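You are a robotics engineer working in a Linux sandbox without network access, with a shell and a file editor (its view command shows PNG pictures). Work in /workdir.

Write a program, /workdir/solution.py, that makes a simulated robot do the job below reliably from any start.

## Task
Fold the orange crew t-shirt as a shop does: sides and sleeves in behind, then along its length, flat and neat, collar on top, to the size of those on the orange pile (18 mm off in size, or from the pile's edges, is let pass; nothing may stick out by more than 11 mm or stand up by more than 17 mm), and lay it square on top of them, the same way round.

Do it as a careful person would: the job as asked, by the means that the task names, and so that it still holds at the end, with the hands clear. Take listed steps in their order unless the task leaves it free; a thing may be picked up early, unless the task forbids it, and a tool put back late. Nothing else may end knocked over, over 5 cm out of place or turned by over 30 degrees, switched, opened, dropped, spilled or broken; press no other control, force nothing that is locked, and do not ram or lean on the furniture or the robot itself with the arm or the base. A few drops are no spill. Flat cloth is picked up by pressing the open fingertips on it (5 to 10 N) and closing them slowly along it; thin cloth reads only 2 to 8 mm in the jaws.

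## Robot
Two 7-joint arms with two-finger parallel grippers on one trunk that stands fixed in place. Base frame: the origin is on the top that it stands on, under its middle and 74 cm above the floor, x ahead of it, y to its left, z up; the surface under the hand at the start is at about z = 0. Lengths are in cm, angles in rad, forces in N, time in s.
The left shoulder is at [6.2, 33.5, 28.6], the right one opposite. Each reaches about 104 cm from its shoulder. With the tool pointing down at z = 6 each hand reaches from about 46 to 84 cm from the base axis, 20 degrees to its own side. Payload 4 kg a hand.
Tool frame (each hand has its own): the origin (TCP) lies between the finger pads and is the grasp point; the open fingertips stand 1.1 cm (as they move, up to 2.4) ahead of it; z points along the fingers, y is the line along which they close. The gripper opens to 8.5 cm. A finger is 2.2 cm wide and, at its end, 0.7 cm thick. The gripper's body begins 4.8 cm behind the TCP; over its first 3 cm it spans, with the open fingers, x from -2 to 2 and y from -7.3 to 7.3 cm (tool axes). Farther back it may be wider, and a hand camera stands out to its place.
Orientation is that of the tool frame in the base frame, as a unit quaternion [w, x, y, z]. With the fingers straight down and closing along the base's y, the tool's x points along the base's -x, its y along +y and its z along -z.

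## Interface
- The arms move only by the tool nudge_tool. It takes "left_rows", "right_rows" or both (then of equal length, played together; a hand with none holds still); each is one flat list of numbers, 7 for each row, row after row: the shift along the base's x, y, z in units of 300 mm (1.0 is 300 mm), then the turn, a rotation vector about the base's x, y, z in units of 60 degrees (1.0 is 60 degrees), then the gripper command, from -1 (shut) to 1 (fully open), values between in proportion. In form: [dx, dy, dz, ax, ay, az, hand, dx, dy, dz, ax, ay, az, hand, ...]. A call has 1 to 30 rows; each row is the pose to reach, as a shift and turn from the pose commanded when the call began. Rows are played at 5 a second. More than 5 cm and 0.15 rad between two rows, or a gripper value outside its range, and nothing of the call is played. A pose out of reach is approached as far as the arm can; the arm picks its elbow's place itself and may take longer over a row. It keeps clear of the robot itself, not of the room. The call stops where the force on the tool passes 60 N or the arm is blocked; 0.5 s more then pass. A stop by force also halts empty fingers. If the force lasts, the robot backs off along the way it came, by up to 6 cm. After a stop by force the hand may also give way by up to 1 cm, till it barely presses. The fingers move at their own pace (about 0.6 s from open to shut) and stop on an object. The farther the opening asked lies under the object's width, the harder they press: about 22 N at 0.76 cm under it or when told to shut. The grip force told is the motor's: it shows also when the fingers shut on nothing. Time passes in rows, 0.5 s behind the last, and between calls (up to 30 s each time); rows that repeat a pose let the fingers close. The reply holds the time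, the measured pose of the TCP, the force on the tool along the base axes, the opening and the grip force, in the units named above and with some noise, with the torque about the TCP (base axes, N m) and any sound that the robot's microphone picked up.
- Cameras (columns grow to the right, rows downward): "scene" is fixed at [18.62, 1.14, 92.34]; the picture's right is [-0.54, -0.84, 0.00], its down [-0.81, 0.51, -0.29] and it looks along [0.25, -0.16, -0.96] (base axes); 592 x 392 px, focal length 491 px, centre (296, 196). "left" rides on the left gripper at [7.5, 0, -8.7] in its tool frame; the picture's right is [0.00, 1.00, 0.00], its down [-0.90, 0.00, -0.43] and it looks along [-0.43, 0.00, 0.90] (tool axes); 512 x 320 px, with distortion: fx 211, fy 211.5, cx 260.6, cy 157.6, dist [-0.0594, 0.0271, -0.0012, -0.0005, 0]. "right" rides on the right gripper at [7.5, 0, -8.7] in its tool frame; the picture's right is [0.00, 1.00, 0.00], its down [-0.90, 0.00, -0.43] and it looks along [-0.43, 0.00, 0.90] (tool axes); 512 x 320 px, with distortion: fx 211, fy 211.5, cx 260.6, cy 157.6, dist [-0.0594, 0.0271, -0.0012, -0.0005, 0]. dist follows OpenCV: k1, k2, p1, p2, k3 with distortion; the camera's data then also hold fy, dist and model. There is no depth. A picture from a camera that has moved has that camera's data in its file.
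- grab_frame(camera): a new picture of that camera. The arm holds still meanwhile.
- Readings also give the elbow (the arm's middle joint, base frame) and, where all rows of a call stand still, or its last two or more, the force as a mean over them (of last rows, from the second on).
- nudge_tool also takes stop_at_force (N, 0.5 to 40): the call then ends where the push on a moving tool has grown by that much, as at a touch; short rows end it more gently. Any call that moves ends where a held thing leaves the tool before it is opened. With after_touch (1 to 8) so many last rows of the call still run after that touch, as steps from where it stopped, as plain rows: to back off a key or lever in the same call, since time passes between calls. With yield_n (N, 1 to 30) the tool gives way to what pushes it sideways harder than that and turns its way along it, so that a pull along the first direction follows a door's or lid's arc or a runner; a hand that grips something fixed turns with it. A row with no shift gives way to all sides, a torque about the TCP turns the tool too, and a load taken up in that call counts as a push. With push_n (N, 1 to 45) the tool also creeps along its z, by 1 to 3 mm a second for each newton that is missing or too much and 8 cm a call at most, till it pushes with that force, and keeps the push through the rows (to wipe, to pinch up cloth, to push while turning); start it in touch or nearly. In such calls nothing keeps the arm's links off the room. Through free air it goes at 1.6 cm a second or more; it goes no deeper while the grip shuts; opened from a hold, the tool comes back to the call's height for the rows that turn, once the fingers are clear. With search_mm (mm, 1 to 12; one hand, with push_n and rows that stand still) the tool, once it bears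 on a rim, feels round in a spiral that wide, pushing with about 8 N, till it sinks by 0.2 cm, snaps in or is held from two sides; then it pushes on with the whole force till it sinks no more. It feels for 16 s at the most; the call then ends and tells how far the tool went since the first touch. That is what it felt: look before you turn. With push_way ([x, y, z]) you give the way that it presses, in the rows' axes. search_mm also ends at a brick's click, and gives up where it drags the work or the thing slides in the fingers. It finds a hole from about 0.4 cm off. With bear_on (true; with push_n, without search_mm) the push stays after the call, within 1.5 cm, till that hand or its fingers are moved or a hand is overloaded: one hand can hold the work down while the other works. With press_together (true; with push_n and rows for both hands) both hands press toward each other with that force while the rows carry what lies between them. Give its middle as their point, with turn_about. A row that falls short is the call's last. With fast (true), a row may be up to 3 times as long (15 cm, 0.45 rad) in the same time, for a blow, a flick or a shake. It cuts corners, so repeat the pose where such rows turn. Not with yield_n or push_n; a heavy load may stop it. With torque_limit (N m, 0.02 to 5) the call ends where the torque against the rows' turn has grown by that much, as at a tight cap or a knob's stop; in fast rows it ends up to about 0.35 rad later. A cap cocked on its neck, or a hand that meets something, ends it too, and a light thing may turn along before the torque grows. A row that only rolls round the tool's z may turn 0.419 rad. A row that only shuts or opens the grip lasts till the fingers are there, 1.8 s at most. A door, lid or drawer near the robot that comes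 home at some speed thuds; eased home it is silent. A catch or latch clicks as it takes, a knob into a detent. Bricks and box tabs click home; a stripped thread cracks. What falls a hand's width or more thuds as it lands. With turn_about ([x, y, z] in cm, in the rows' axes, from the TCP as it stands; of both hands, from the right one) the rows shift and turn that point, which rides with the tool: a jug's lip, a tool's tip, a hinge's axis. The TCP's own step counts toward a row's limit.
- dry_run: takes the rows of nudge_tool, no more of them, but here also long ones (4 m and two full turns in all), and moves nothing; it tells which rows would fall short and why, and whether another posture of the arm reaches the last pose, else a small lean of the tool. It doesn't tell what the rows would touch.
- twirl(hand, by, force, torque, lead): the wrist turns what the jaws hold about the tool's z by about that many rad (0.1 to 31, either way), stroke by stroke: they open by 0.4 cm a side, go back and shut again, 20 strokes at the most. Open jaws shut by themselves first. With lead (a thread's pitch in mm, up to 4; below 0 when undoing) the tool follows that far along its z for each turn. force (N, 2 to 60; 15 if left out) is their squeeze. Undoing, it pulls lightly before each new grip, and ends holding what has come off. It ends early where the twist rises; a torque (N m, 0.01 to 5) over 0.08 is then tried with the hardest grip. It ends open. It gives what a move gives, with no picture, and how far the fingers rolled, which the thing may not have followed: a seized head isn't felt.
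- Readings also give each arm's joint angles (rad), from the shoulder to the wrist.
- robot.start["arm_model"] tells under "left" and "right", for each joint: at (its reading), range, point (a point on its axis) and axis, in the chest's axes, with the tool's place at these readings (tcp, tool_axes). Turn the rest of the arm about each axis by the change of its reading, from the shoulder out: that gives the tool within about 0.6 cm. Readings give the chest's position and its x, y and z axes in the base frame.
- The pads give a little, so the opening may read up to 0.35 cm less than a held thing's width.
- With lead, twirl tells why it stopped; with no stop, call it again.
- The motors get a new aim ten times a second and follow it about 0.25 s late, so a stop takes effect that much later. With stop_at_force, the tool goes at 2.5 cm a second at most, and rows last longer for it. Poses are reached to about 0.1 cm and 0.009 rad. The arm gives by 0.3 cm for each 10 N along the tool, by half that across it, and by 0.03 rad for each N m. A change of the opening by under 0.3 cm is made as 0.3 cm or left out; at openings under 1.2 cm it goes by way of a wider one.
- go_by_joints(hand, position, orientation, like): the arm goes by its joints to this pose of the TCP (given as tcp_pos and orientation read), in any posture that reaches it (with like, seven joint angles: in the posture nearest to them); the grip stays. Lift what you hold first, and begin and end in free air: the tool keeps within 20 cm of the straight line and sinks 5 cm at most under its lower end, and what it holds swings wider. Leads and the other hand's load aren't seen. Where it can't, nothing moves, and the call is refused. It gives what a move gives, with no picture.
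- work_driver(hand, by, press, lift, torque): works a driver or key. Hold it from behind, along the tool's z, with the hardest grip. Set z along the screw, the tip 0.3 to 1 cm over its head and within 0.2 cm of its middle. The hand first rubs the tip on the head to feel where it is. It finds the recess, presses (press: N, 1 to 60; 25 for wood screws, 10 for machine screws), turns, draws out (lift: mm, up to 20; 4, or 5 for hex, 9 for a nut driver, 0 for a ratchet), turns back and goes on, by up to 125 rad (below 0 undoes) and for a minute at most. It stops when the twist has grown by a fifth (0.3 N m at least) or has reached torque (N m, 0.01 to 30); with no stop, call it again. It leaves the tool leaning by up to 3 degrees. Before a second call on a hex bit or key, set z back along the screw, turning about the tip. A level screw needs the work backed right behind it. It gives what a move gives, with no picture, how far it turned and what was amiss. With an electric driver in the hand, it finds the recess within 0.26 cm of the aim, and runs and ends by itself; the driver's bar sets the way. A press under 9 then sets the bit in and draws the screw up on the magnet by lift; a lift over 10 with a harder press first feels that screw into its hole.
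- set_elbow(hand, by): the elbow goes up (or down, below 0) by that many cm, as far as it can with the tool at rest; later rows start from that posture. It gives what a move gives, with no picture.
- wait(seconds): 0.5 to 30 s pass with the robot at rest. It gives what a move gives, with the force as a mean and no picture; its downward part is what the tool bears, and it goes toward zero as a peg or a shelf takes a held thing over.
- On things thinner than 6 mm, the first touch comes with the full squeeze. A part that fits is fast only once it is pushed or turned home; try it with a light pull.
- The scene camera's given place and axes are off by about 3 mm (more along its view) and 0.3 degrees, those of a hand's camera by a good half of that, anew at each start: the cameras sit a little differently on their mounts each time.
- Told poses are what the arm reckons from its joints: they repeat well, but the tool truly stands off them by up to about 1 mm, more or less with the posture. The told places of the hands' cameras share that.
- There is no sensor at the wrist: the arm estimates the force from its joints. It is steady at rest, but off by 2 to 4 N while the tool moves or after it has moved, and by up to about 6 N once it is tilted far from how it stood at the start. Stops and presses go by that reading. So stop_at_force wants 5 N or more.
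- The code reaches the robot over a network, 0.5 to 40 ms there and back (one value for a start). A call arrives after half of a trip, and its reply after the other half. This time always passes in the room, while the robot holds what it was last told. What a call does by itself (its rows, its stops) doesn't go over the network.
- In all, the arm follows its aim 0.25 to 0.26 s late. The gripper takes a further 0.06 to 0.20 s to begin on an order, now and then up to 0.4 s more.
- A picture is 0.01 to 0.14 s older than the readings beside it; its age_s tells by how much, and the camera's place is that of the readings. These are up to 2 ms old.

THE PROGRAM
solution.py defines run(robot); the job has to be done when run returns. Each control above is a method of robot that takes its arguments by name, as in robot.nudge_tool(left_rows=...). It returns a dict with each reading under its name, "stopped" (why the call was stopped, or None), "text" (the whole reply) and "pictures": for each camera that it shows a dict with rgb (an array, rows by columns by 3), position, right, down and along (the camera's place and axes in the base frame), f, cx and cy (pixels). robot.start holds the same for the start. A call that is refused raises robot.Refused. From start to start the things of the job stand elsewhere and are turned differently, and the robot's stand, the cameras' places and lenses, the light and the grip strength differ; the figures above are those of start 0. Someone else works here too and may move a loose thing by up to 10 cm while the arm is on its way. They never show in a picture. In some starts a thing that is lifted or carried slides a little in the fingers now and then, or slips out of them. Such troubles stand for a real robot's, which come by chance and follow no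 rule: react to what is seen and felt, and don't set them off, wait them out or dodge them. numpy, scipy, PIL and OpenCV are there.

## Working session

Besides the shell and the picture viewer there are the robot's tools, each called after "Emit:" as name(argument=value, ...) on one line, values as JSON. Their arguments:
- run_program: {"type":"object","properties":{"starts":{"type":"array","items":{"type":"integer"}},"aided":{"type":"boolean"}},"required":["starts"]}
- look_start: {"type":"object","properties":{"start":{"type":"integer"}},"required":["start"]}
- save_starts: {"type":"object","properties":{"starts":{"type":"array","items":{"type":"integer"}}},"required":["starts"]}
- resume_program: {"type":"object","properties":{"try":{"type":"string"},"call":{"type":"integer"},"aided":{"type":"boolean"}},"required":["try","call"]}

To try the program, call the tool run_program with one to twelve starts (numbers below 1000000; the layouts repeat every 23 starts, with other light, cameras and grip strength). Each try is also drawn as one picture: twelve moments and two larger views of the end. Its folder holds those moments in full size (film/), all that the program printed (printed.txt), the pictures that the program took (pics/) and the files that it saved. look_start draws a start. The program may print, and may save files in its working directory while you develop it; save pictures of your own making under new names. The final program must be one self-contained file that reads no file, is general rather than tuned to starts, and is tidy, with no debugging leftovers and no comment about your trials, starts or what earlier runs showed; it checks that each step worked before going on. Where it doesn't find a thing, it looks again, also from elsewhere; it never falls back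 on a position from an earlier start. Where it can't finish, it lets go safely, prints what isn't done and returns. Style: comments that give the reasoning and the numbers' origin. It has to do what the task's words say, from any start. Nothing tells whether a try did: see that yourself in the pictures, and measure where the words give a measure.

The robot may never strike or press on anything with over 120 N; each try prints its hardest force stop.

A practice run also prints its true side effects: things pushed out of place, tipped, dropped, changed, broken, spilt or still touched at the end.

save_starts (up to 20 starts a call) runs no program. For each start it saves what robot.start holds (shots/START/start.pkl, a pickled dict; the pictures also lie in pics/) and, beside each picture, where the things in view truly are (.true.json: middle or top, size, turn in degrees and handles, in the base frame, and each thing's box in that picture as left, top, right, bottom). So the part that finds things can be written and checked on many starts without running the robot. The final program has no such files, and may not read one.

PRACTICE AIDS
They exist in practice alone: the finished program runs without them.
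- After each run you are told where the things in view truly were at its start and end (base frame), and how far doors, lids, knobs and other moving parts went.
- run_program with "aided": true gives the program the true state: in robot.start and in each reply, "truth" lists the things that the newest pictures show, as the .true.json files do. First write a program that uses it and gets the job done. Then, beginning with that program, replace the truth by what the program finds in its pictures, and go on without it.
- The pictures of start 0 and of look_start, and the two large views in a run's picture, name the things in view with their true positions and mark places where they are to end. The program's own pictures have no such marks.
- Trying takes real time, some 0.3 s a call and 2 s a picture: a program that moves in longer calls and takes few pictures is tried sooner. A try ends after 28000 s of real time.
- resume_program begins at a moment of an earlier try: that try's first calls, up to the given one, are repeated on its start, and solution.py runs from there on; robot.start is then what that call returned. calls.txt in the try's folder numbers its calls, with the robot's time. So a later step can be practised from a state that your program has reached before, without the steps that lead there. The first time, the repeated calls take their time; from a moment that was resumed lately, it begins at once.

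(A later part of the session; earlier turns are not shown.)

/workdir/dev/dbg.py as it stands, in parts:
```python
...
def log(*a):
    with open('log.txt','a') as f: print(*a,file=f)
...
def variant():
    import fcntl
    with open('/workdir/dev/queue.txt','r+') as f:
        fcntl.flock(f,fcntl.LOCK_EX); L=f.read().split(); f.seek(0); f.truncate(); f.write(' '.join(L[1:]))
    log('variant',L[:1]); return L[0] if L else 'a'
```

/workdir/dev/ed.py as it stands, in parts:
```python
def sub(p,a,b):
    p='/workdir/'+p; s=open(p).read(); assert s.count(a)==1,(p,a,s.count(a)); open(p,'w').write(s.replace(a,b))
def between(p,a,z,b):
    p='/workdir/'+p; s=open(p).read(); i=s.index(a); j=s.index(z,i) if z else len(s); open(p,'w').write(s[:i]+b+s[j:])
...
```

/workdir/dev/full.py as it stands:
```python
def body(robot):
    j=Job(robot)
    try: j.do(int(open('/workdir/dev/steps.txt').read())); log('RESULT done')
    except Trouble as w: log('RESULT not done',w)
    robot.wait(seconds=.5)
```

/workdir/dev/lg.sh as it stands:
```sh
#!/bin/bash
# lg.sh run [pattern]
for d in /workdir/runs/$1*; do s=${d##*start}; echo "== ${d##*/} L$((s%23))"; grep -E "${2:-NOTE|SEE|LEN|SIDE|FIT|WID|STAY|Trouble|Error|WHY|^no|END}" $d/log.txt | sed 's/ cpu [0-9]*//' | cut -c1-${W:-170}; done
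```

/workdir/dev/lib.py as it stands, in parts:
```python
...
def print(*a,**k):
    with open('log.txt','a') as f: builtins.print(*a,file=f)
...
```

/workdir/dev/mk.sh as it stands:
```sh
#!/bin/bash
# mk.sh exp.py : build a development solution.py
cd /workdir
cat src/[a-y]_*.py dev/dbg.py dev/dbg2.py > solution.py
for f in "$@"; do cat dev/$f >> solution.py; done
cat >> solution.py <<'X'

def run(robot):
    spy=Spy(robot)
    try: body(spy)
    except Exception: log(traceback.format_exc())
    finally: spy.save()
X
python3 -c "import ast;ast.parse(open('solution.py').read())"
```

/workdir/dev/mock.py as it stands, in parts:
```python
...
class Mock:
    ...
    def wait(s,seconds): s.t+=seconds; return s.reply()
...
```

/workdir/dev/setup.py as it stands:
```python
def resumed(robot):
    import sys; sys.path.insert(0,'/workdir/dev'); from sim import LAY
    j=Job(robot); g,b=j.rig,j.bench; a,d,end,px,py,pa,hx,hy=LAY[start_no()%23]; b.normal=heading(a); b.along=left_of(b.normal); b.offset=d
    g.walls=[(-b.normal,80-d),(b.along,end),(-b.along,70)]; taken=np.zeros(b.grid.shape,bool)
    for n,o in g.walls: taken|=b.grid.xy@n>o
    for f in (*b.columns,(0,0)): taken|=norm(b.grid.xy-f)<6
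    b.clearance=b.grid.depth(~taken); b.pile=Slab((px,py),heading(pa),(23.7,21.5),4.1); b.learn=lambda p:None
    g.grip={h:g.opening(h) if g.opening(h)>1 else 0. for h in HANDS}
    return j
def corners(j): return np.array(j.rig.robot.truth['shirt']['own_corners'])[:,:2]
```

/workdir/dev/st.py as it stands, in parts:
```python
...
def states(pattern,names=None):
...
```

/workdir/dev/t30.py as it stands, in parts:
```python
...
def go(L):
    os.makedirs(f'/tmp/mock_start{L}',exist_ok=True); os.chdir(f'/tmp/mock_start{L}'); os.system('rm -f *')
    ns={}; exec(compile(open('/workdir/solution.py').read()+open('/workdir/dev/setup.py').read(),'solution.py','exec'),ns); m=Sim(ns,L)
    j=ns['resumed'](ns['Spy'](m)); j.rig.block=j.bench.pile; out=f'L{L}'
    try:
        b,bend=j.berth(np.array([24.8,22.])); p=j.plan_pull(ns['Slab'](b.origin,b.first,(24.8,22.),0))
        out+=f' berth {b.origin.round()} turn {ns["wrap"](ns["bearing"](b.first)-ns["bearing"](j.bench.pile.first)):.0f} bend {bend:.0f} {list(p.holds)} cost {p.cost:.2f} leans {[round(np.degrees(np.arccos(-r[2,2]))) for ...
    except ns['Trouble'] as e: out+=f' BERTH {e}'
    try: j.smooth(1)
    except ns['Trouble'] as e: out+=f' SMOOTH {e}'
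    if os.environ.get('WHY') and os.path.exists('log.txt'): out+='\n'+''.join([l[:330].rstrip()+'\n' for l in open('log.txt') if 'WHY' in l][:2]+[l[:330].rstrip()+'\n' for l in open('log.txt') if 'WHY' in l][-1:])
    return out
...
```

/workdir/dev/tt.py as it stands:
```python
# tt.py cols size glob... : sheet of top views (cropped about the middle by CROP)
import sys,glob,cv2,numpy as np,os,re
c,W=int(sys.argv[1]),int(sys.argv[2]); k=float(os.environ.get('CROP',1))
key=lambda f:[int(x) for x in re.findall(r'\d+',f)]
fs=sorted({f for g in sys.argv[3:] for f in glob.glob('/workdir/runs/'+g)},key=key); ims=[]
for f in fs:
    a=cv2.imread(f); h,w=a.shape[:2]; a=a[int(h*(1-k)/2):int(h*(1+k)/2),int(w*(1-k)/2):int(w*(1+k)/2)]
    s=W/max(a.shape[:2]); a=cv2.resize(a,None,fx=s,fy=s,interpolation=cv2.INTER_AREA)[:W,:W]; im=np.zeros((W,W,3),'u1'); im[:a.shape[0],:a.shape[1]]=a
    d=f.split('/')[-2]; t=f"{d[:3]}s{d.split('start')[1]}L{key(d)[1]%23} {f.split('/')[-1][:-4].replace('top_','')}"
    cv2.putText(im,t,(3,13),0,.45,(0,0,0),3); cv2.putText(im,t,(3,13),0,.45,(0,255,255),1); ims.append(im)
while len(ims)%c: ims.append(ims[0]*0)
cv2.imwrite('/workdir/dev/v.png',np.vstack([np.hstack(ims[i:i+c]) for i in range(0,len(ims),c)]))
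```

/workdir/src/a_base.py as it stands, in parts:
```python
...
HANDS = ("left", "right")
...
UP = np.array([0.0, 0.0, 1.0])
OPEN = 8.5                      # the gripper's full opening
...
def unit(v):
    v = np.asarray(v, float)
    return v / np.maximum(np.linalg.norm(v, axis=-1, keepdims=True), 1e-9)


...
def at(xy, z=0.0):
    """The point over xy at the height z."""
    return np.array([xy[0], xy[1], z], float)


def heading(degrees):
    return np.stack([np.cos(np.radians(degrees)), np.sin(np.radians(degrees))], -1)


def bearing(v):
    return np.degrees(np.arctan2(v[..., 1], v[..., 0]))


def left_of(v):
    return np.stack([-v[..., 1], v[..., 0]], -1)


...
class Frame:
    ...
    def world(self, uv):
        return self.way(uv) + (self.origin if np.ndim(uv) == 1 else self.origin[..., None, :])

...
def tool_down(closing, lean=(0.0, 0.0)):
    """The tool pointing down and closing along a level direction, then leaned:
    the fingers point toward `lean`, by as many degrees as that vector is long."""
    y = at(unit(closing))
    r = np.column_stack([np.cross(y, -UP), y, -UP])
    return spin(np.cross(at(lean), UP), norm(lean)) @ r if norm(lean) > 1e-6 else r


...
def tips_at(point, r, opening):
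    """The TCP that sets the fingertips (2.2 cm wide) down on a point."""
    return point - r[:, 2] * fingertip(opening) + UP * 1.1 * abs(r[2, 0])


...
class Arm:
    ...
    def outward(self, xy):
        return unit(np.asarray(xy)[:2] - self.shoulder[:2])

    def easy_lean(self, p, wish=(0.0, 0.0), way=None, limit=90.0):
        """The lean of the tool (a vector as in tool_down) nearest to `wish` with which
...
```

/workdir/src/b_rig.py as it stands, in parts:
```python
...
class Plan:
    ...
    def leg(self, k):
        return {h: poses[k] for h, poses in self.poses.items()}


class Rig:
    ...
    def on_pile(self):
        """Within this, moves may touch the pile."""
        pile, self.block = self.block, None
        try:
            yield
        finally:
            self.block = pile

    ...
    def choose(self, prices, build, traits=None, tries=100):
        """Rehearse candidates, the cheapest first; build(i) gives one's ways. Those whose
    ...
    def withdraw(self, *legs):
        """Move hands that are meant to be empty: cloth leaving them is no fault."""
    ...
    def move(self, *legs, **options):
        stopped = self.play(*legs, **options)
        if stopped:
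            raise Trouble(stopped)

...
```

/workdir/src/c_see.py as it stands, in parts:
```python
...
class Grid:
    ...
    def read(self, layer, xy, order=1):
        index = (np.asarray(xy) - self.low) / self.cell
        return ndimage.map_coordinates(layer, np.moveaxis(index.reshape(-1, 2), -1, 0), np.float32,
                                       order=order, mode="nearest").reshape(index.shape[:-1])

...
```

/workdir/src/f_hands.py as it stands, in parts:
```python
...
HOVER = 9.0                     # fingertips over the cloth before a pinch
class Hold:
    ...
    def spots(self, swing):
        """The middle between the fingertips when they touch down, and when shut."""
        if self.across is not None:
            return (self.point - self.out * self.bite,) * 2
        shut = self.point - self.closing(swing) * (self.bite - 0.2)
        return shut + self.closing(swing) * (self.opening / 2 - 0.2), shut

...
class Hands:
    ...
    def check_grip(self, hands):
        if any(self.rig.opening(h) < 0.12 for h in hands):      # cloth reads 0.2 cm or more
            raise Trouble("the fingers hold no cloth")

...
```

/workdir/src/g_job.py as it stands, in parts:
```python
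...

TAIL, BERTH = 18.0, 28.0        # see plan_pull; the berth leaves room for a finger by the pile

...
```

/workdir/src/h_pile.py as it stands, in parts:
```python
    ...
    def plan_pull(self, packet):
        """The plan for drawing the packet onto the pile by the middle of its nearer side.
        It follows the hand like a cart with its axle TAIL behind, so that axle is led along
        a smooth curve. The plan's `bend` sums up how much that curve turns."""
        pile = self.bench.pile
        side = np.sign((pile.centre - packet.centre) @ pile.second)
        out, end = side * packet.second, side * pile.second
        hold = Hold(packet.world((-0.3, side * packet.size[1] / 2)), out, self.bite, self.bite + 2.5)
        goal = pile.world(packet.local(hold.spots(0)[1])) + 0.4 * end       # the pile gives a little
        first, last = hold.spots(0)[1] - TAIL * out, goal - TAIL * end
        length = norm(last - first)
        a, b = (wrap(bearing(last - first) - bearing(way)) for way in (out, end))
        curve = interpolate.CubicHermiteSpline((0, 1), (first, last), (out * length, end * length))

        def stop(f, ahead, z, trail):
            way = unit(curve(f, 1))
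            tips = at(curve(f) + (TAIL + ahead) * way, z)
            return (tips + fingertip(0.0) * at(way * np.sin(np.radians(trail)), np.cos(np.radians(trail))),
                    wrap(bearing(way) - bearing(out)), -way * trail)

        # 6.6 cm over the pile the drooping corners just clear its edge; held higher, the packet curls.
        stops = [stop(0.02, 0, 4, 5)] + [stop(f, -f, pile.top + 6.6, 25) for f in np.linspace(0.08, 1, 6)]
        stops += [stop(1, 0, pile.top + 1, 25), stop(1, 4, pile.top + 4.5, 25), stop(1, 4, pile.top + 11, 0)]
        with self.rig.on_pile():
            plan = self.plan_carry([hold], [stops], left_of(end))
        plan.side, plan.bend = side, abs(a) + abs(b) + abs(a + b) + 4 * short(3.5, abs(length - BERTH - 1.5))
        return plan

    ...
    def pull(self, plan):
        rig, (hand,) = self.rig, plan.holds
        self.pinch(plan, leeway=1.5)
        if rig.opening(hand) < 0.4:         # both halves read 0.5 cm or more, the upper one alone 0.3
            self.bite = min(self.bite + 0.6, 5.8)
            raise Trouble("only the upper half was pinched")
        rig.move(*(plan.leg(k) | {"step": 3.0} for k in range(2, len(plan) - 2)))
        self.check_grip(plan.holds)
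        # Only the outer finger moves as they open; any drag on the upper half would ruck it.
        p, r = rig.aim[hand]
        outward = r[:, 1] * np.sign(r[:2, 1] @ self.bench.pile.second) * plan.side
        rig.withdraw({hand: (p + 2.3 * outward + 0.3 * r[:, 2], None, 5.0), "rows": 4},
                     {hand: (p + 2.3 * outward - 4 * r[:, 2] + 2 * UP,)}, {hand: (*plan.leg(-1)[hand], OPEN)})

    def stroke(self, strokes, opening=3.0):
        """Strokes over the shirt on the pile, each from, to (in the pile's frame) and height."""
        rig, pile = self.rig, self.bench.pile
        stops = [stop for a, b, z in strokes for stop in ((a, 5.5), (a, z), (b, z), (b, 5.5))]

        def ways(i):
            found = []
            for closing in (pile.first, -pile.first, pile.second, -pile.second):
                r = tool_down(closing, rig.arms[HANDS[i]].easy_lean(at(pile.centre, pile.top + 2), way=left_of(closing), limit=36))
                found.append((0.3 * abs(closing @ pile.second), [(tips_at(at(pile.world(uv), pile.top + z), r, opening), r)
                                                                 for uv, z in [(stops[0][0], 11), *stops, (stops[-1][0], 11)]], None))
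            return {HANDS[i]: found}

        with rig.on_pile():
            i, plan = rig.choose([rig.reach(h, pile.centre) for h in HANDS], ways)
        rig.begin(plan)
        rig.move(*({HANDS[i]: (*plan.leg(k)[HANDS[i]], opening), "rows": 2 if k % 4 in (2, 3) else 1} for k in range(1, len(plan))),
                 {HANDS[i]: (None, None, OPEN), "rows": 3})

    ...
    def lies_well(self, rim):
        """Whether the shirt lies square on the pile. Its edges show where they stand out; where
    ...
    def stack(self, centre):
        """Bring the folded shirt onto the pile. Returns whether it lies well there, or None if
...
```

```bash
cd /workdir; cat dev/ed.py; python3 - <<'X'
import sys; sys.path.insert(0,'dev'); from ed import *
H='src/h_pile.py'
between(H,"        def stop(f, ahead, z, trail):","        plan.side, plan.bend",'''        # Stops as (share of the curve, cm ahead of it, height). 6.6 cm over the pile the drooping
        # corners just clear its edge; held higher, the packet curls.
        stops = [(0.02, 0, 4)] + [(f, -f, pile.top + 6.6) for f in np.linspace(0.08, 1, 6)] + [(1, 0, pile.top + 1)]

        def ways(i):
            """The edge lies down best from fingers that trail; a wall or the arm's reach may forbid it."""
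            found = []
            for trail, aside, flip in itertools.product(PULL_TRAILS, (0, 17, -17, 34, -34), (1, -1)):
                r = tool_down(out * flip, left_of(out) * aside)
                p = tips_at(at(hold.spots(0)[0]), r, hold.opening)
                poses = [(p + UP * HOVER, r), (p, r)]
                for f, ahead, z in stops:
                    way = unit(curve(f, 1))
                    r = tool_down(way * flip, left_of(way) * aside - way * trail * min(12 * f, 1))
                    poses.append((tips_at(at(curve(f) + (TAIL + ahead) * way, z), r, 0.0), r))
                # Only the outer finger moves as they open; any drag on the upper half would ruck it.
                p = poses[-1][0] + 2.3 * flip * r[:, 1] + 0.3 * r[:, 2]
                poses += [(p, r), (p + at(1.7 * end, 5.6), r), (p + at(0.7 * end, 11), r)]
                found.append(((25 - trail) / 50 + abs(aside) / 100, poses, (0, flip)))
            return {HANDS[i]: found}

        with self.rig.on_pile():
            i, plan = self.rig.choose([0.0, 0.0], ways)
        plan.holds = {HANDS[i]: hold}
''')
between(H,"        rig.move(*(plan.leg(k) | {\"step\": 3.0} for k in range(2, len(plan) - 2)))","    def stroke(",'''        rig.move(*(plan.leg(k) | {"step": 3.0} for k in range(2, len(plan) - 3)))
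        self.check_grip(plan.holds)
        rig.withdraw({hand: (*plan.leg(-3)[hand], 5.0), "rows": 4}, plan.leg(-2), {hand: (*plan.leg(-1)[hand], OPEN)})

''')
between(H,"        def ways(i):\n            found = []\n            for closing in (pile.first","        with rig.on_pile():\n            i, plan = rig.choose([rig.reach",'''        def ways(i):
            arm, found = rig.arms[HANDS[i]], []
            for closing in heading(bearing(arm.outward(pile.centre)) + np.array([90, -90, 50, -50, 130, -130])):
                poses = []
                for uv, z in [(stops[0][0], 11), *stops, (stops[-1][0], 11)]:
                    xy = pile.world(uv)
                    r = tool_down(closing, arm.easy_lean(at(xy, pile.top + 6), way=left_of(closing), limit=44))
                    poses.append((tips_at(at(xy, pile.top + z), r, opening), r))
                found.append((np.mean([1 + r[2, 2] for _, r in poses]) * 3, poses, None))
            return {HANDS[i]: found}

''')
sub('src/g_job.py',"TAIL, BERTH = 18.0, 28.0","PULL_TRAILS = (25, 12, 0, -12, -24)\nTAIL, BERTH = 18.0, 28.0")
X
sed -i 's/leans {\[round(np.degrees(np.arccos(-r\[2,2\]))) for _,r in list(p.poses.values())\[0\]\]}/trail,aside {np.degrees(np.arcsin(list(p.poses.values())[0][-1][1][:2,2]@np.array([-j.bench.pile.second,j.bench.pile.first]).T)).round()}/' dev/t30.py
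export OMP_NUM_THREADS=1; dev/mk.sh full.py; WHY=1 python3 dev/t30.py all
```

```text
def sub(p,a,b):
    p='/workdir/'+p; s=open(p).read(); assert s.count(a)==1,(p,a,s.count(a)); open(p,'w').write(s.replace(a,b))
def between(p,a,z,b):
    p='/workdir/'+p; s=open(p).read(); i=s.index(a); j=s.index(z,i) if z else len(s); open(p,'w').write(s[:i]+b+s[j:])
A,B,C,D,E,F,G=('src/'+n+'.py' for n in('a_base','b_rig','c_see','d_bench','e_shirt','f_hands','g_job'))
L0 berth [43.  3.] turn 0 bend 0 ['left'] cost 0.49 trail,aside [ 12. -17.]

L1 berth [19.  4.] turn 25 bend 26 ['left'] cost 0.32 trail,aside [ 25. -16.]

L2 berth [45. 36.] turn 0 bend 0 ['left'] cost 0.78 trail,aside [-12.  -0.]

L3 berth [34.  2.] turn 0 bend 0 ['left'] cost 0.49 trail,aside [ 12. -17.]

L4 berth [34. 10.] turn 0 bend 0 ['left'] cost 0.65 trail,aside [0. 0.]

L5 berth [59. 28.] turn 0 bend 0 ['left'] cost 0.93 trail,aside [-12.  17.]

L6 berth [32. -7.] turn 0 bend 0 ['right'] cost 0.53 trail,aside [0. 0.]

L7 berth [53. 27.] turn 0 bend 0 ['left'] cost 0.90 trail,aside [-12.  -0.]

L8 berth [18. 58.] turn 0 bend 0 ['left'] cost 0.46 trail,aside [12. 17.]

L9 berth [25. 32.] turn -5 bend 5 ['left'] cost 0.32 trail,aside [12. -0.]

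L10 berth [63. 20.] turn -10 bend 10 ['left'] cost 0.45 trail,aside [12. 17.]

L11 berth [40. 21.] turn 0 bend 0 ['left'] cost 0.09 trail,aside [25. -0.]

L12 berth [51. 35.] turn 0 bend 0 ['left'] cost 0.96 trail,aside [-12.  17.]

L13 berth [38. 36.] turn 0 bend 0 ['left'] cost 0.51 trail,aside [0. 0.]

L14 berth [44. 41.] turn 0 bend 0 ['left'] cost 0.07 trail,aside [25.  0.]

L15 berth [29. 26.] turn 0 bend 0 ['left'] cost 0.29 trail,aside [12.  0.]

L16 berth [51. 32.] turn 0 bend 0 ['left'] cost 0.69 trail,aside [-0. 17.]

L17 berth [56. 35.] turn 0 bend 0 ['left'] cost 0.92 trail,aside [-12.  17.]

L18 berth [ 25. -14.] turn 0 bend 0 ['right'] cost 0.29 trail,aside [12. -0.]

L19 berth [23. 13.] turn 0 bend 0 ['left'] cost 0.46 trail,aside [ 23. -33.]

L20 berth [56. 15.] turn -25 bend 26 ['left'] cost 0.19 trail,aside [25. 16.]

L21 berth [17. 19.] turn 5 bend 5 ['left'] cost 0.21 trail,aside [ 25. -16.]

L22 berth [54. 27.] turn 0 bend 0 ['left'] cost 0.69 trail,aside [ 0. 17.]
```

```bash
cd /workdir; sed -n 1,30p dev/exp16.py; tail -22 dev/exp16.py; cat > dev/exp17.py <<'X'
def body(robot):
    global PULL_TRAILS
    v=variant(); PULL_TRAILS=(int(v),)
    j=resumed(robot); j.rig.block=j.bench.pile
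    c=np.array(robot.truth['shirt']['centre'][:2])
    old=j.smooth
    def smooth(side):
        j.lies_well(np.zeros((1,2))); old(side)
    j.smooth=smooth
    log('RESULT',j.stack(c)); robot.wait(seconds=.5)
X
echo "-12 0" > dev/queue.txt; dev/mk.sh setup.py exp17.py; sed -n 150,158p runs/063_start60/calls.txt | cut -c1-150
```

```text
def see_packet(j,c,name):
    pic=j.picture_of(c,42); view=TopView([pic],j.bench,c,30,1.2,j.bench.pile.box(1.5)); s,like=find_slab(view,c,14); s=fit_slab(view,s)
    cl=Cloth(view,j.bench); j.show(cl,name); log('PACKET',s.centre.round(1),round(bearing(s.along),1),s.size.round(1),round(like,2),j.rig.robot.truth['shirt']['top_z'],s.local(np.array(j.rig.robot.truth['shirt']['corners'])[:,:2]).round(1).tolist())
    return s,cl
def see_top(j,name):
    P=j.bench.pile; pic=j.picture_of(P.centre,42); view=TopView([pic],j.bench,P.centre,22,P.top+.5); t=j.rig.robot.truth
    s,like=find_slab(view,P.centre,8); s=fit_slab(view,s); sh=t['shirt']
    show(view.grid,mosaic(view),name,sh['own_corners']+[sh['neck']],[Slab(P.centre,P.along,(24.4,21.5),0).corners()])
    log('TOP',P.local(s.centre).round(1),round(wrap(bearing(s.along)-bearing(P.along)),1),s.size.round(1),round(like,2),'true c',P.local(np.array(sh['centre'][:2])).round(1),sh['centre'][2],'top',sh['top_z'],'corners',P.local(np.array(sh['corners'])[:,:2]).round(1).tolist(),'own',P.local(np.array(sh['own_corners']+[sh['neck']])[:,:2]).round(1).tolist(),[p[2] for p in sh['own_corners']+[sh['neck']]],'pile',t['pile']['centre'],t['pile']['yaw'])
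def goto(j,goal,c):
    for k in range(5):
        s,cl=see_packet(j,c,f'p{k}'); d=goal.origin-s.centre; t=wrap(bearing(goal.first)-bearing(s.along))
        if norm(d)<2 and abs(t)<5: break
        a,b=(x.ravel() for x in np.meshgrid([1,.75,.5,.25],[1,.75,.5])); G=facing(s.centre+d/.92*a[:,None],bearing(s.along)+t/.8*b)
        plan=j.plan_slide(s,np.zeros((1,2)),along_rim(s.local(s.corners()),6.),G,(1-a)*norm(d)/20+(1-b)*abs(t)/30); j.slide(plan); c=plan.frame.origin
    return s,cl
def side_views(j,c,z,name,azs=(0,90),h='left'):
    g=j.rig; ims=[]; blk=g.block; g.block=j.bench.pile
    for az in azs:
        ways=[]
        for da,el,dist,roll in itertools.product((0,15,-15,30,-30),(12,20,28,36),(30,36),(1,-1)):
            eye=at(c,z)+dist*at(-heading(az+da)*np.cos(np.radians(el)),np.sin(np.radians(el))); sight=unit(at(c,z)-eye); right=unit(np.cross(sight,UP))*roll
            zz=spin(right,CAMERA_PITCH-12)@sight; r=np.column_stack([np.cross(right,zz),right,zz]); ways.append((abs(da)/60+el/20,[(eye-r@CAMERA_PLACE,r)],roll))
        plan=g.rehearse({h:ways})
        if not plan: continue
        g.begin(plan); pic=g.picture(h); u,v=pic.project(at(c,z)); u,v=int(u),int(v); im=np.pad(pic.rgb,((200,200),(200,200),(0,0)))[v+200-55:v+200+55,u+200-125:u+200+125]
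        ims.append(cv2.resize(im[::plan.notes[h],::plan.notes[h]],None,fx=2.5,fy=2.5,interpolation=cv2.INTER_CUBIC))
    if ims: _shown[0]+=1; cv2.imwrite(f'top_{_shown[0]:02d}_{name}side.png',np.vstack(ims)[:,:,::-1])
    g.block=blk
def pat(j,S,base,spots,way,force=10,w=4.,depth=1.):
    j.pinch(plan,False); g.move(*(plan.leg(k)|{'step':step} for k in range(2,len(plan)-2)))
    p,r=g.aim['left']; y=r[:,1]*np.sign(r[:2,1]@d1)
    g.withdraw({'left':(p+y*2.3+r[:,2]*.3,None,5.),'rows':4},{'left':(p+y*2.3-r[:,2]*4+UP*2,)},{'left':(*plan.leg(-1)['left'],OPEN)})

def strokes(j,P,S,w=3.):
    g=j.rig; g.block=None; ways=[]
    for flip in(1,-1):
        cl=P.first*flip; r=tool_down(cl,g.arms['left'].easy_lean(at(P.centre,P.top+2),way=left_of(cl),limit=36))
        T=lambda uv,h:(tips_at(at(P.world(uv),P.top+h),r,w),r)
        ways.append((0,[T(S[0][0],11)]+[x for a,b,z in S for x in(T(a,5.5),T(a,z),T(b,z),T(b,5.5))],None))
    plan=g.rehearse({'left':ways}); g.begin(plan)
    g.withdraw(*({'left':(*plan.leg(k)['left'],w),'rows':2 if k%4 in(2,3) else 1} for k in range(1,len(plan))),{'left':(plan.leg(-1)['left'][0]+UP*6,None,OPEN)})
def body(robot):
    v=variant(); j=resumed(robot); P=j.bench.pile; c=np.array(robot.truth['shirt']['centre'][:2]); A=bearing(P.first)
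    s,cl=see_packet(j,c,"p"); z={'m':10.5,'n':12}[v]
    carry(j,s,cl,-.4,[(.02,0,4,5),(.08,0,z,25),(1,-1 if v=='m' else -1.5,z,25)],4,6.5,trail=25,zl=1.)
    drags=[((7,6.5),(9,7.8),.8),((-6.5,7),(-7.3,8.6),.8)]; pats=[(p,p,.2) for p in((-9,0),(5,5),(9,6),(9,0),(9,-6),(-5,0))]
    see_top(j,'end'+v)
    for k,S in enumerate([drags,pats] if v=='m' else [pats,drags]):
        strokes(j,P,S); see_top(j,f'end{v}{k}')
        side_views(j,P.centre,5.5,'end',(A,A+90))
    robot.wait(seconds=.5)
150 323.0 s nudge_tool
151 323.7 s nudge_tool
152 324.4 s nudge_tool
153 325.1 s nudge_tool
154 326.0 s nudge_tool
155 328.2 s go_by_joints
156 328.2 s grab_frame
157 330.7 s go_by_joints
158 332.4 s nudge_tool
```

Emit:
resume_program(try="063_start60", call=156, aided=true)

```text
start 60: the program ran to its end; ended at 330 s after 3 calls; force stops 0; side effects: none; picture: runs/076_start60/film.png
truly, at the start (base frame, cm): orange crew t-shirt middle [39.8, 39.5, 3.0], its own corners (two of the hem, then the upper outer ends) [[47.7, 38.4, 0.2], [40.6, 42.5, 0.5], [40.0, 48.2, 0.1], [46.3, 31.3, 0.1]], the middle of its top edge [29.7, 40.8, 0.9], 18% lying open; folded orange t-shirt middle [35.8, 67.7, 3.1], turned 107.0 degrees; folded orange t-shirt middle [34.8, 66.4, 1.0], turned 105.0 degrees
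truly, at the end (base frame, cm): orange crew t-shirt middle [44.4, 41.2, 1.1], its own corners (two of the hem, then the upper outer ends) [[35.5, 34.3, 0.5], [32.9, 43.2, 0.6], [44.0, 34.8, 1.1], [38.0, 39.2, 1.6]], the middle of its top edge [31.3, 40.9, 0.2], 28% lying open; folded orange t-shirt middle [35.8, 67.7, 3.1], turned 107.0 degrees; folded orange t-shirt middle [34.8, 66.4, 1.0], turned 105.0 degrees
```

```bash
cd /workdir; cat runs/076_start60/log.txt | cut -c1-250
```

```text
variant ['-12']
#1 go_by  t=329.1 real=2 l:[38.8, 40.0, 32.1] F[0.2, 0.5, -0.6] o8.48 
#2 pic[0] left  [[35.5, 34.3, 0.5], [32.9, 43.2, 0.6], [44.0, 34.8, 1.1], [38.0, 39.2, 1.6]] [31.3, 40.9, 0.2] 0.28 3.5
SEE packet area 507 print 58 unseen 0.0 centre [44.1 41.3]
NOTE packet [44.1, 41.0] 17 [25.2, 22.2] 0.1 0.93 [-0.9, 1.9] -5.5 0.91 cpu 1
RESULT None
#3 wait  t=330.3 real=1 l:[38.8, 39.9, 32.1] F[0.2, 0.5, -0.6] o8.48 r:[48.0, -33.0, 35.0] F[0.0, 2.5, 0.4] o8.53 
END real 5 sim 330.3
```

```bash
cd /workdir; sed -i 's/(23.7,21.5),4.1); b.learn/(24.1,21.5),4.1); b.learn/' dev/setup.py; sed -i 's/j=resumed(robot); j.rig.block=j.bench.pile/j=resumed(robot); j.rig.block=j.bench.pile; j.tucks=4/' dev/exp17.py; echo "-12 0" > dev/queue.txt; dev/mk.sh setup.py exp17.py
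```

```text
(no output)
```

Emit:
resume_program(try="063_start60", call=156, aided=true)

```text
start 60: the program ran to its end; ended at 368 s after 21 calls; force stops 0; side effects: none; picture: runs/077_start60/film.png
truly, at the start (base frame, cm): orange crew t-shirt middle [39.8, 39.5, 3.0], its own corners (two of the hem, then the upper outer ends) [[47.7, 38.4, 0.2], [40.6, 42.5, 0.5], [40.0, 48.2, 0.1], [46.3, 31.3, 0.1]], the middle of its top edge [29.7, 40.8, 0.9], 18% lying open; folded orange t-shirt middle [35.8, 67.7, 3.1], turned 107.0 degrees; folded orange t-shirt middle [34.8, 66.4, 1.0], turned 105.0 degrees
truly, at the end (base frame, cm): orange crew t-shirt middle [37.6, 68.7, 5.2], its own corners (two of the hem, then the upper outer ends) [[29.2, 60.6, 4.6], [27.6, 71.1, 4.3], [37.7, 62.1, 5.2], [31.4, 66.2, 5.4]], the middle of its top edge [24.5, 68.4, 4.3], 28% lying open; folded orange t-shirt middle [35.7, 68.0, 3.1], turned 107.0 degrees; folded orange t-shirt middle [34.8, 66.4, 1.0], turned 105.0 degrees
```

Emit:
resume_program(try="063_start60", call=156, aided=true)

```text
start 60: the program ran to its end; ended at 369 s after 21 calls; force stops 0; side effects: none; picture: runs/078_start60/film.png
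truly, at the start (base frame, cm): orange crew t-shirt middle [39.8, 39.5, 3.0], its own corners (two of the hem, then the upper outer ends) [[47.7, 38.4, 0.2], [40.6, 42.5, 0.5], [40.0, 48.2, 0.1], [46.3, 31.3, 0.1]], the middle of its top edge [29.7, 40.8, 0.9], 18% lying open; folded orange t-shirt middle [35.8, 67.7, 3.1], turned 107.0 degrees; folded orange t-shirt middle [34.8, 66.4, 1.0], turned 105.0 degrees
truly, at the end (base frame, cm): orange crew t-shirt middle [37.6, 68.6, 5.2], its own corners (two of the hem, then the upper outer ends) [[29.2, 60.3, 4.6], [27.5, 71.1, 4.3], [37.9, 62.2, 5.2], [31.5, 66.2, 5.5]], the middle of its top edge [24.5, 68.5, 4.3], 28% lying open; folded orange t-shirt middle [35.7, 67.9, 3.1], turned 107.0 degrees; folded orange t-shirt middle [34.8, 66.4, 1.0], turned 105.0 degrees
```

```bash
cd /workdir; W=300 dev/lg.sh '07[78]' 'NOTE|TRUTH|RESULT|Error|END|Trouble'; python3 dev/tt.py 4 380 '07[78]*/top*onpile.png'
```

```text
== 077_start60 L14
NOTE packet [44.1, 41.0] 17 [25.2, 22.2] 0.1 0.93 [-0.9, 1.9] -5.5 0.91
NOTE pile [36.0, 68.1] 15.8 [23.9, 21.6] 4.1 0.9345498
NOTE berth [43.7, 41.2] 16 0 3
NOTE pull 0.75
TRUTH c [ 1.3 -0.2] top 8.8 corners [[12.3, -9.3], [9.6, 10.5], [-11.3, 8.2], [-8.8, -11.7]] own [[-9.0, -5.4], [-7.4, 5.4], [-0.5, -6.3], [-5.2, -0.9], [-10.7, 3.5]] pile moved [-0.4 -0. ]
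NOTE onpile [-0.4, 1.2, 1.0, 0.4] [-11.6, -12.9, -12.7, -8.7] -2.1 0.93
TRUTH c [2.  0.1] top 7.4 corners [[13.0, -9.0], [11.6, 10.7], [-11.3, 8.3], [-7.9, -11.5]] own [[-8.4, -5.2], [-6.8, 5.3], [0.2, -6.2], [-4.6, -0.5], [-10.6, 3.7]] pile moved [-0.4 -0. ]
NOTE onpile [-0.8, 1.1, 1.3, 0.7] [-0.9, -0.6, 1.6, 1.2] -5.0 0.93
RESULT True
END real 170 sim 367.9
== 078_start60 L14
NOTE packet [44.1, 41.0] 17 [25.2, 22.2] 0.1 0.93 [-0.9, 1.9] -5.5 0.91
NOTE pile [36.0, 68.1] 15.78 [23.9, 21.6] 4.1 0.9356667
NOTE berth [43.7, 41.2] 16 0 3
NOTE pull 0.51
TRUTH c [ 1.2 -0.3] top 8.5 corners [[12.2, -9.4], [9.4, 10.4], [-11.1, 8.3], [-8.9, -11.7]] own [[-9.0, -5.5], [-7.7, 5.5], [-0.6, -6.5], [-5.4, -1.1], [-10.5, 3.5]] pile moved [-0.4 -0.1]
NOTE onpile [-0.4, 1.4, 0.7, 0.2] [-11.6, -12.9, -12.7, -8.7] -2.3 0.93
TRUTH c [2.  0.1] top 7.3 corners [[13.2, -8.9], [11.4, 10.7], [-11.2, 8.6], [-8.0, -11.7]] own [[-8.4, -5.4], [-6.9, 5.5], [0.4, -6.1], [-4.5, -0.4], [-10.5, 3.8]] pile moved [-0.4 -0.1]
NOTE onpile [-0.8, 1.2, 1.5, 0.7] [-1.1, -0.6, 1.8, 1.2] -4.7 0.93
RESULT True
END real 180 sim 368.8
```

View /workdir/dev/v.png

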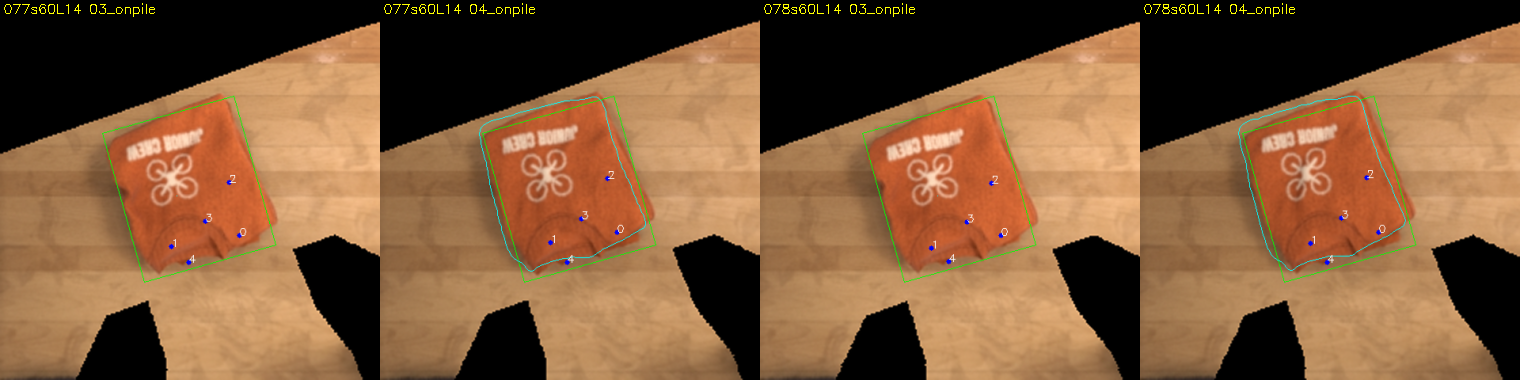

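```bash
cd /workdir; grep -E "TOP|PACKET" runs/074_start60/log.txt | cut -c1-330; ls runs/074_start60 runs/077_start60; python3 dev/tt.py 4 380 '074*/top*endm.png' '074*/top*endm1.png' '074*/top_01*' '077*/top_01*'
```

```text
PACKET [44.1 41. ] 17.2 [25.1 22.2] 0.93 3.5 [[10.8, -9.3], [11.1, 9.8], [-12.9, 8.3], [-10.5, -11.1]]
TOP [-0.3  0.2] 0.2 [24.5 22.4] 0.9 true c [ 0.1 -0.3] 5.5 top 8.2 corners [[10.3, -10.1], [8.5, 9.3], [-12.4, 8.5], [-10.4, -10.9]] own [[-10.2, -4.5], [-9.7, 5.4], [-1.8, -6.2], [-6.4, -0.3], [-11.6, 4.1]] [4.6, 5.0, 5.3, 5.9, 4.4] pile [35.4, 68.7, 3.1] 107.0
TOP [-0.3  0.4] -0.7 [24.3 22.9] 0.84 true c [0.2 0.3] 5.4 top 7.7 corners [[10.4, -9.5], [9.4, 9.7], [-12.5, 10.0], [-10.0, -10.8]] own [[-10.2, -4.4], [-10.3, 6.1], [-1.8, -6.0], [-6.4, -0.1], [-12.0, 5.3]] [4.7, 4.6, 5.2, 6.0, 4.2] pile [35.4, 68.7, 3.1] 107.0
TOP [-0.2  0.6] 1.0 [24.8 22.5] 0.83 true c [0.3 0.1] 5.3 top 7.3 corners [[11.1, -9.4], [9.7, 9.6], [-12.4, 9.4], [-9.8, -10.9]] own [[-10.1, -4.6], [-10.0, 5.6], [-1.7, -6.1], [-6.5, -0.0], [-11.7, 4.9]] [4.6, 4.7, 5.2, 5.1, 4.3] pile [35.4, 68.7, 3.1] 107.0
runs/074_start60:
calls.txt
film
film.png
log.txt
pics
pics.pkl
printed.txt
solution.py
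states.pkl
top_01_p.png
top_02_endm.png
top_03_endm0.png
top_04_endside.png
top_05_endm1.png
top_06_endside.png

runs/077_start60:
calls.txt
film
film.png
log.txt
pics
pics.pkl
plan_02_pull.png
printed.txt
solution.py
states.pkl
top_01_packet.png
top_03_onpile.png
top_04_onpile.png
```

View /workdir/dev/v.png

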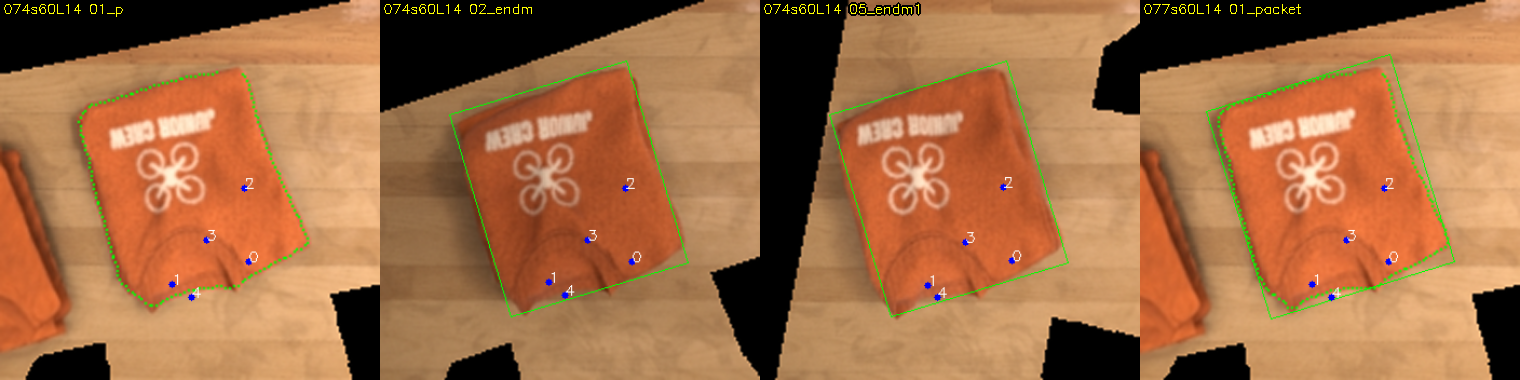

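```bash
cd /workdir; ls -d runs/06[0-2]* | tr '\n' ' '; for s in 510 512 514 524 527 509; do W=150 dev/lg.sh "061_start$s" 'NOTE lay|Trouble|NOTE sta|NOTE tuck|NOTE slide'; done 2>/dev/null; python3 - <<'X'
import glob,re,pickle,numpy as np,json
rows=[]
for d in sorted(glob.glob('/workdir/runs/0[4-6]*')):
    try: st=pickle.load(open(d+'/states.pkl','rb')); P=pickle.load(open(d+'/pics.pkl','rb'))
    except Exception as e: continue
    if 'resumed' in open(d+'/log.txt').read(300): continue
    t=[p[2]['truth'].get('pile') for p in P if p[2]['truth'].get('pile')]
    if not t: continue
    t=t[0]; p=st[0]['pile']; a=np.radians(t['yaw']-90); u=np.array([np.cos(a),np.sin(a)]); v=np.array([-u[1],u[0]]); c=p['centre']-np.array(t['centre'][:2])
    rows.append((c@u,c@v,(np.degrees(np.arctan2(*p['along'][::-1])-a)+180)%360-180,*p['size'],p['top']))
rows=np.array(rows); print(len(rows),np.median(rows,0).round(2),rows.std(0).round(2),np.percentile(rows,[5,95],0).round(1)); print(t)
X
```

```text
runs/060_start483 runs/060_start484 runs/060_start485 runs/060_start486 runs/060_start487 runs/060_start489 runs/060_start491 runs/060_start492 runs/060_start494 runs/060_start496 runs/060_start501 runs/060_start504 runs/061_start506 runs/061_start507 runs/061_start508 runs/061_start509 runs/061_start510 runs/061_start512 runs/061_start514 runs/061_start515 runs/061_start517 runs/061_start519 runs/061_start524 runs/061_start527 runs/062_start60 == 061_start510 L4
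NOTE stations 26 [2.8, 4.5, 5.9, 9.8]
NOTE lay ('left',) [20.0, -8.0] -10 -100 64.0 0.35 0.31 0.29
NOTE lay ('right',) [66.0, 22.0] 130 40 64.0 0.45 0.42 0.26
NOTE lay ('right', 'left') [50.0, 2.0] -130 -40 29.0 2.16 2.13 2.04
NOTE lay ('right', 'left') [28.0, 4.0] -130 140 -1 4.77 3.61 3.53
NOTE stay None 2.82
NOTE slide ('right', 'left') [-10.2, -2.4] -19.99 7.06 6.43
NOTE stay 6.38 2.82
NOTE slide ('right', 'left') [-0.4, 0.0] -0.54 7.03 6.43
NOTE stay 6.4 2.82
NOTE slide ('right', 'left') [-0.1, 0.0] -0.29 7.03 6.43
NOTE stay 6.42 2.82
NOTE slide ('right', 'left') [-0.1, 0.0] -0.33 7.03 6.43
NOTE stay 6.4 2.82
NOTE slide ('right', 'left') [-0.1, 0.0] -0.27 7.03 6.43
== 061_start512 L6
NOTE stations 11 [1.5, 3.3]
NOTE lay ('right',) [40.0, -54.0] 20 -70 64.0 0.17 0.15 0.12
NOTE lay ('right',) [40.0, -54.0] 20 -70 64.0 0.18 0.15 0.12
NOTE lay ('left', 'right') [46.0, -18.0] 90 0 29.0 1.48 1.41 1.34
NOTE lay ('right',) [40.0, -54.0] 20 -70 64.0 0.17 0.15 0.12
NOTE lay ('left', 'right') [26.0, -26.0] 110 -160 13 1.31 1.15 0.87
NOTE lay ('right', 'left') [22.0, -28.0] -80 -170 13 3.55 3.35 2.84
NOTE lay ('left', 'right') [24.0, -26.0] 110 -160 13 1.38 1.17 0.78
NOTE lay ('right', 'left') [22.0, -26.0] -60 -150 13 3.56 3.01 2.53
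NOTE lay ('left', 'right') [26.0, -26.0] 110 -160 13 1.47 1.19 0.87
NOTE lay ('right', 'left') [22.0, -26.0] -60 -150 13 3.35 2.98 2.53
NOTE lay ('right',) [40.0, -54.0] 20 -70 64.0 0.32 0.2 0.12
== 061_start514 L8
NOTE stations 2 [10.36079441]
NOTE lay ('left',) [30.0, 2.0] 10 -80 64.0 0.41 0.3 0.23
NOTE lay ('left',) [30.0, 2.0] 10 -80 64.0 0.4 0.3 0.23
NOTE lay ('left', 'right') [6.0, 46.0] 140 -130 34.0 3.96 3.91 3.2
NOTE lay ('left', 'right') [34.0, 36.0] 90 0 9 6.51 5.7 5.43
NOTE lay ('right', 'left') [34.0, 36.0] -90 0 9 5.31 4.51 4.23
NOTE lay ('left', 'right') [34.0, 30.0] 90 0 9 6.03 5.65 5.56
NOTE lay ('left', 'right') [34.0, 28.0] 90 0 -6 9.46 9.25 9.11
NOTE lay ('left',) [30.0, 2.0] 10 -80 64.0 0.29 0.26 0.23
NOTE lay ('left',) [30.0, 2.0] 10 -80 64.0 0.28 0.26 0.23
NOTE lay ('left', 'right') [6.0, 46.0] 140 -130 34.0 3.97 3.89 3.2
== 061_start524 L18
NOTE stations 25 [4.7, 5.2, 6.2, 9.1]
NOTE lay ('right',) [44.0, 10.0] 170 80 64.0 0.08 0.06 0.05
NOTE lay ('right',) [44.0, 10.0] 170 80 64.0 0.08 0.06 0.05
NOTE lay ('right', 'left') [50.0, -16.0] -90 0 34.0 1.3 1.21 0.95
NOTE lay ('left', 'right') [24.0, -26.0] 110 -160 18 1.59 1.13 0.43
NOTE lay ('left', 'right') [30.0, -26.0] 90 180 -6 3.33 3.24 3.07
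NOTE stay None 4.72
NOTE slide ('left', 'right') [3.1, 10.9] -18.15 4.85 4.72
NOTE stay 4.98 4.72
NOTE tuck ['right', 'left'] [34.2, -36.8] 71 4.98
== 061_start527 L21
NOTE stations 14 [5.1, 8.1]
NOTE lay ('left',) [30.0, -6.0] 10 -80 64.0 0.56 0.48 0.45
NOTE lay ('right',) [22.0, 46.0] 180 90 64.0 1.88 1.04 0.47
NOTE lay ('right', 'left') [48.0, 6.0] -120 -30 29.0 3.55 3.4 3.3
NOTE lay ('left',) [24.0, -22.0] 0 -90 64.0 1.17 0.59 0.31
NOTE lay ('left',) [24.0, -22.0] 0 -90 64.0 0.65 0.42 0.31
NOTE lay ('right',) [22.0, 48.0] 180 90 64.0 1.16 0.8 0.48
NOTE lay ('right', 'left') [48.0, 6.0] -120 -30 29.0 3.66 3.51 3.3
NOTE lay ('right',) [22.0, 46.0] 180 90 64.0 1.48 0.9 0.47
NOTE lay ('left',) [24.0, -22.0] 0 -90 64.0 0.44 0.34 0.31
== 061_start509 L3
NOTE stations 26 [0.8, 1.5, 2.0, 4.9]
NOTE lay ('right',) [42.0, -44.0] 20 -70 64.0 0.24 0.21 0.13
NOTE lay ('right',) [42.0, -44.0] 20 -70 64.0 0.23 0.21 0.13
NOTE lay ('left', 'right') [44.0, -14.0] 90 0 29.0 1.87 1.82 1.28
NOTE lay ('right',) [42.0, -44.0] 20 -70 64.0 0.23 0.21 0.13
NOTE lay ('left', 'right') [44.0, -14.0] 90 0 29.0 1.87 1.82 1.28
NOTE lay ('right',) [42.0, -44.0] 20 -70 64.0 0.6 0.33 0.13
NOTE lay ('right',) [42.0, -44.0] 20 -70 64.0 0.24 0.21 0.13
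NOTE lay ('left', 'right') [44.0, -14.0] 90 0 29.0 1.86 1.82 1.28
NOTE lay ('right',) [42.0, -44.0] 20 -70 64.0 0.23 0.21 0.13
53 [ 1.00e-02  4.00e-02 -8.70e-01  2.37e+01  2.15e+01  4.20e+00] [0.13 0.14 0.59 0.13 0.13 0.15] [[-0.1 -0.1 -1.7 23.5 21.2  4.1]
 [ 0.3  0.3  0.  24.  21.6  4.5]]
{'name': 'folded orange t-shirt', 'centre': [35.8, 67.7, 3.1], 'size': [21.5, 24.4, 2.1], 'yaw': 107.0, 'tilt': 0, 'foot_top_z': [2.1, 4.1]}
```

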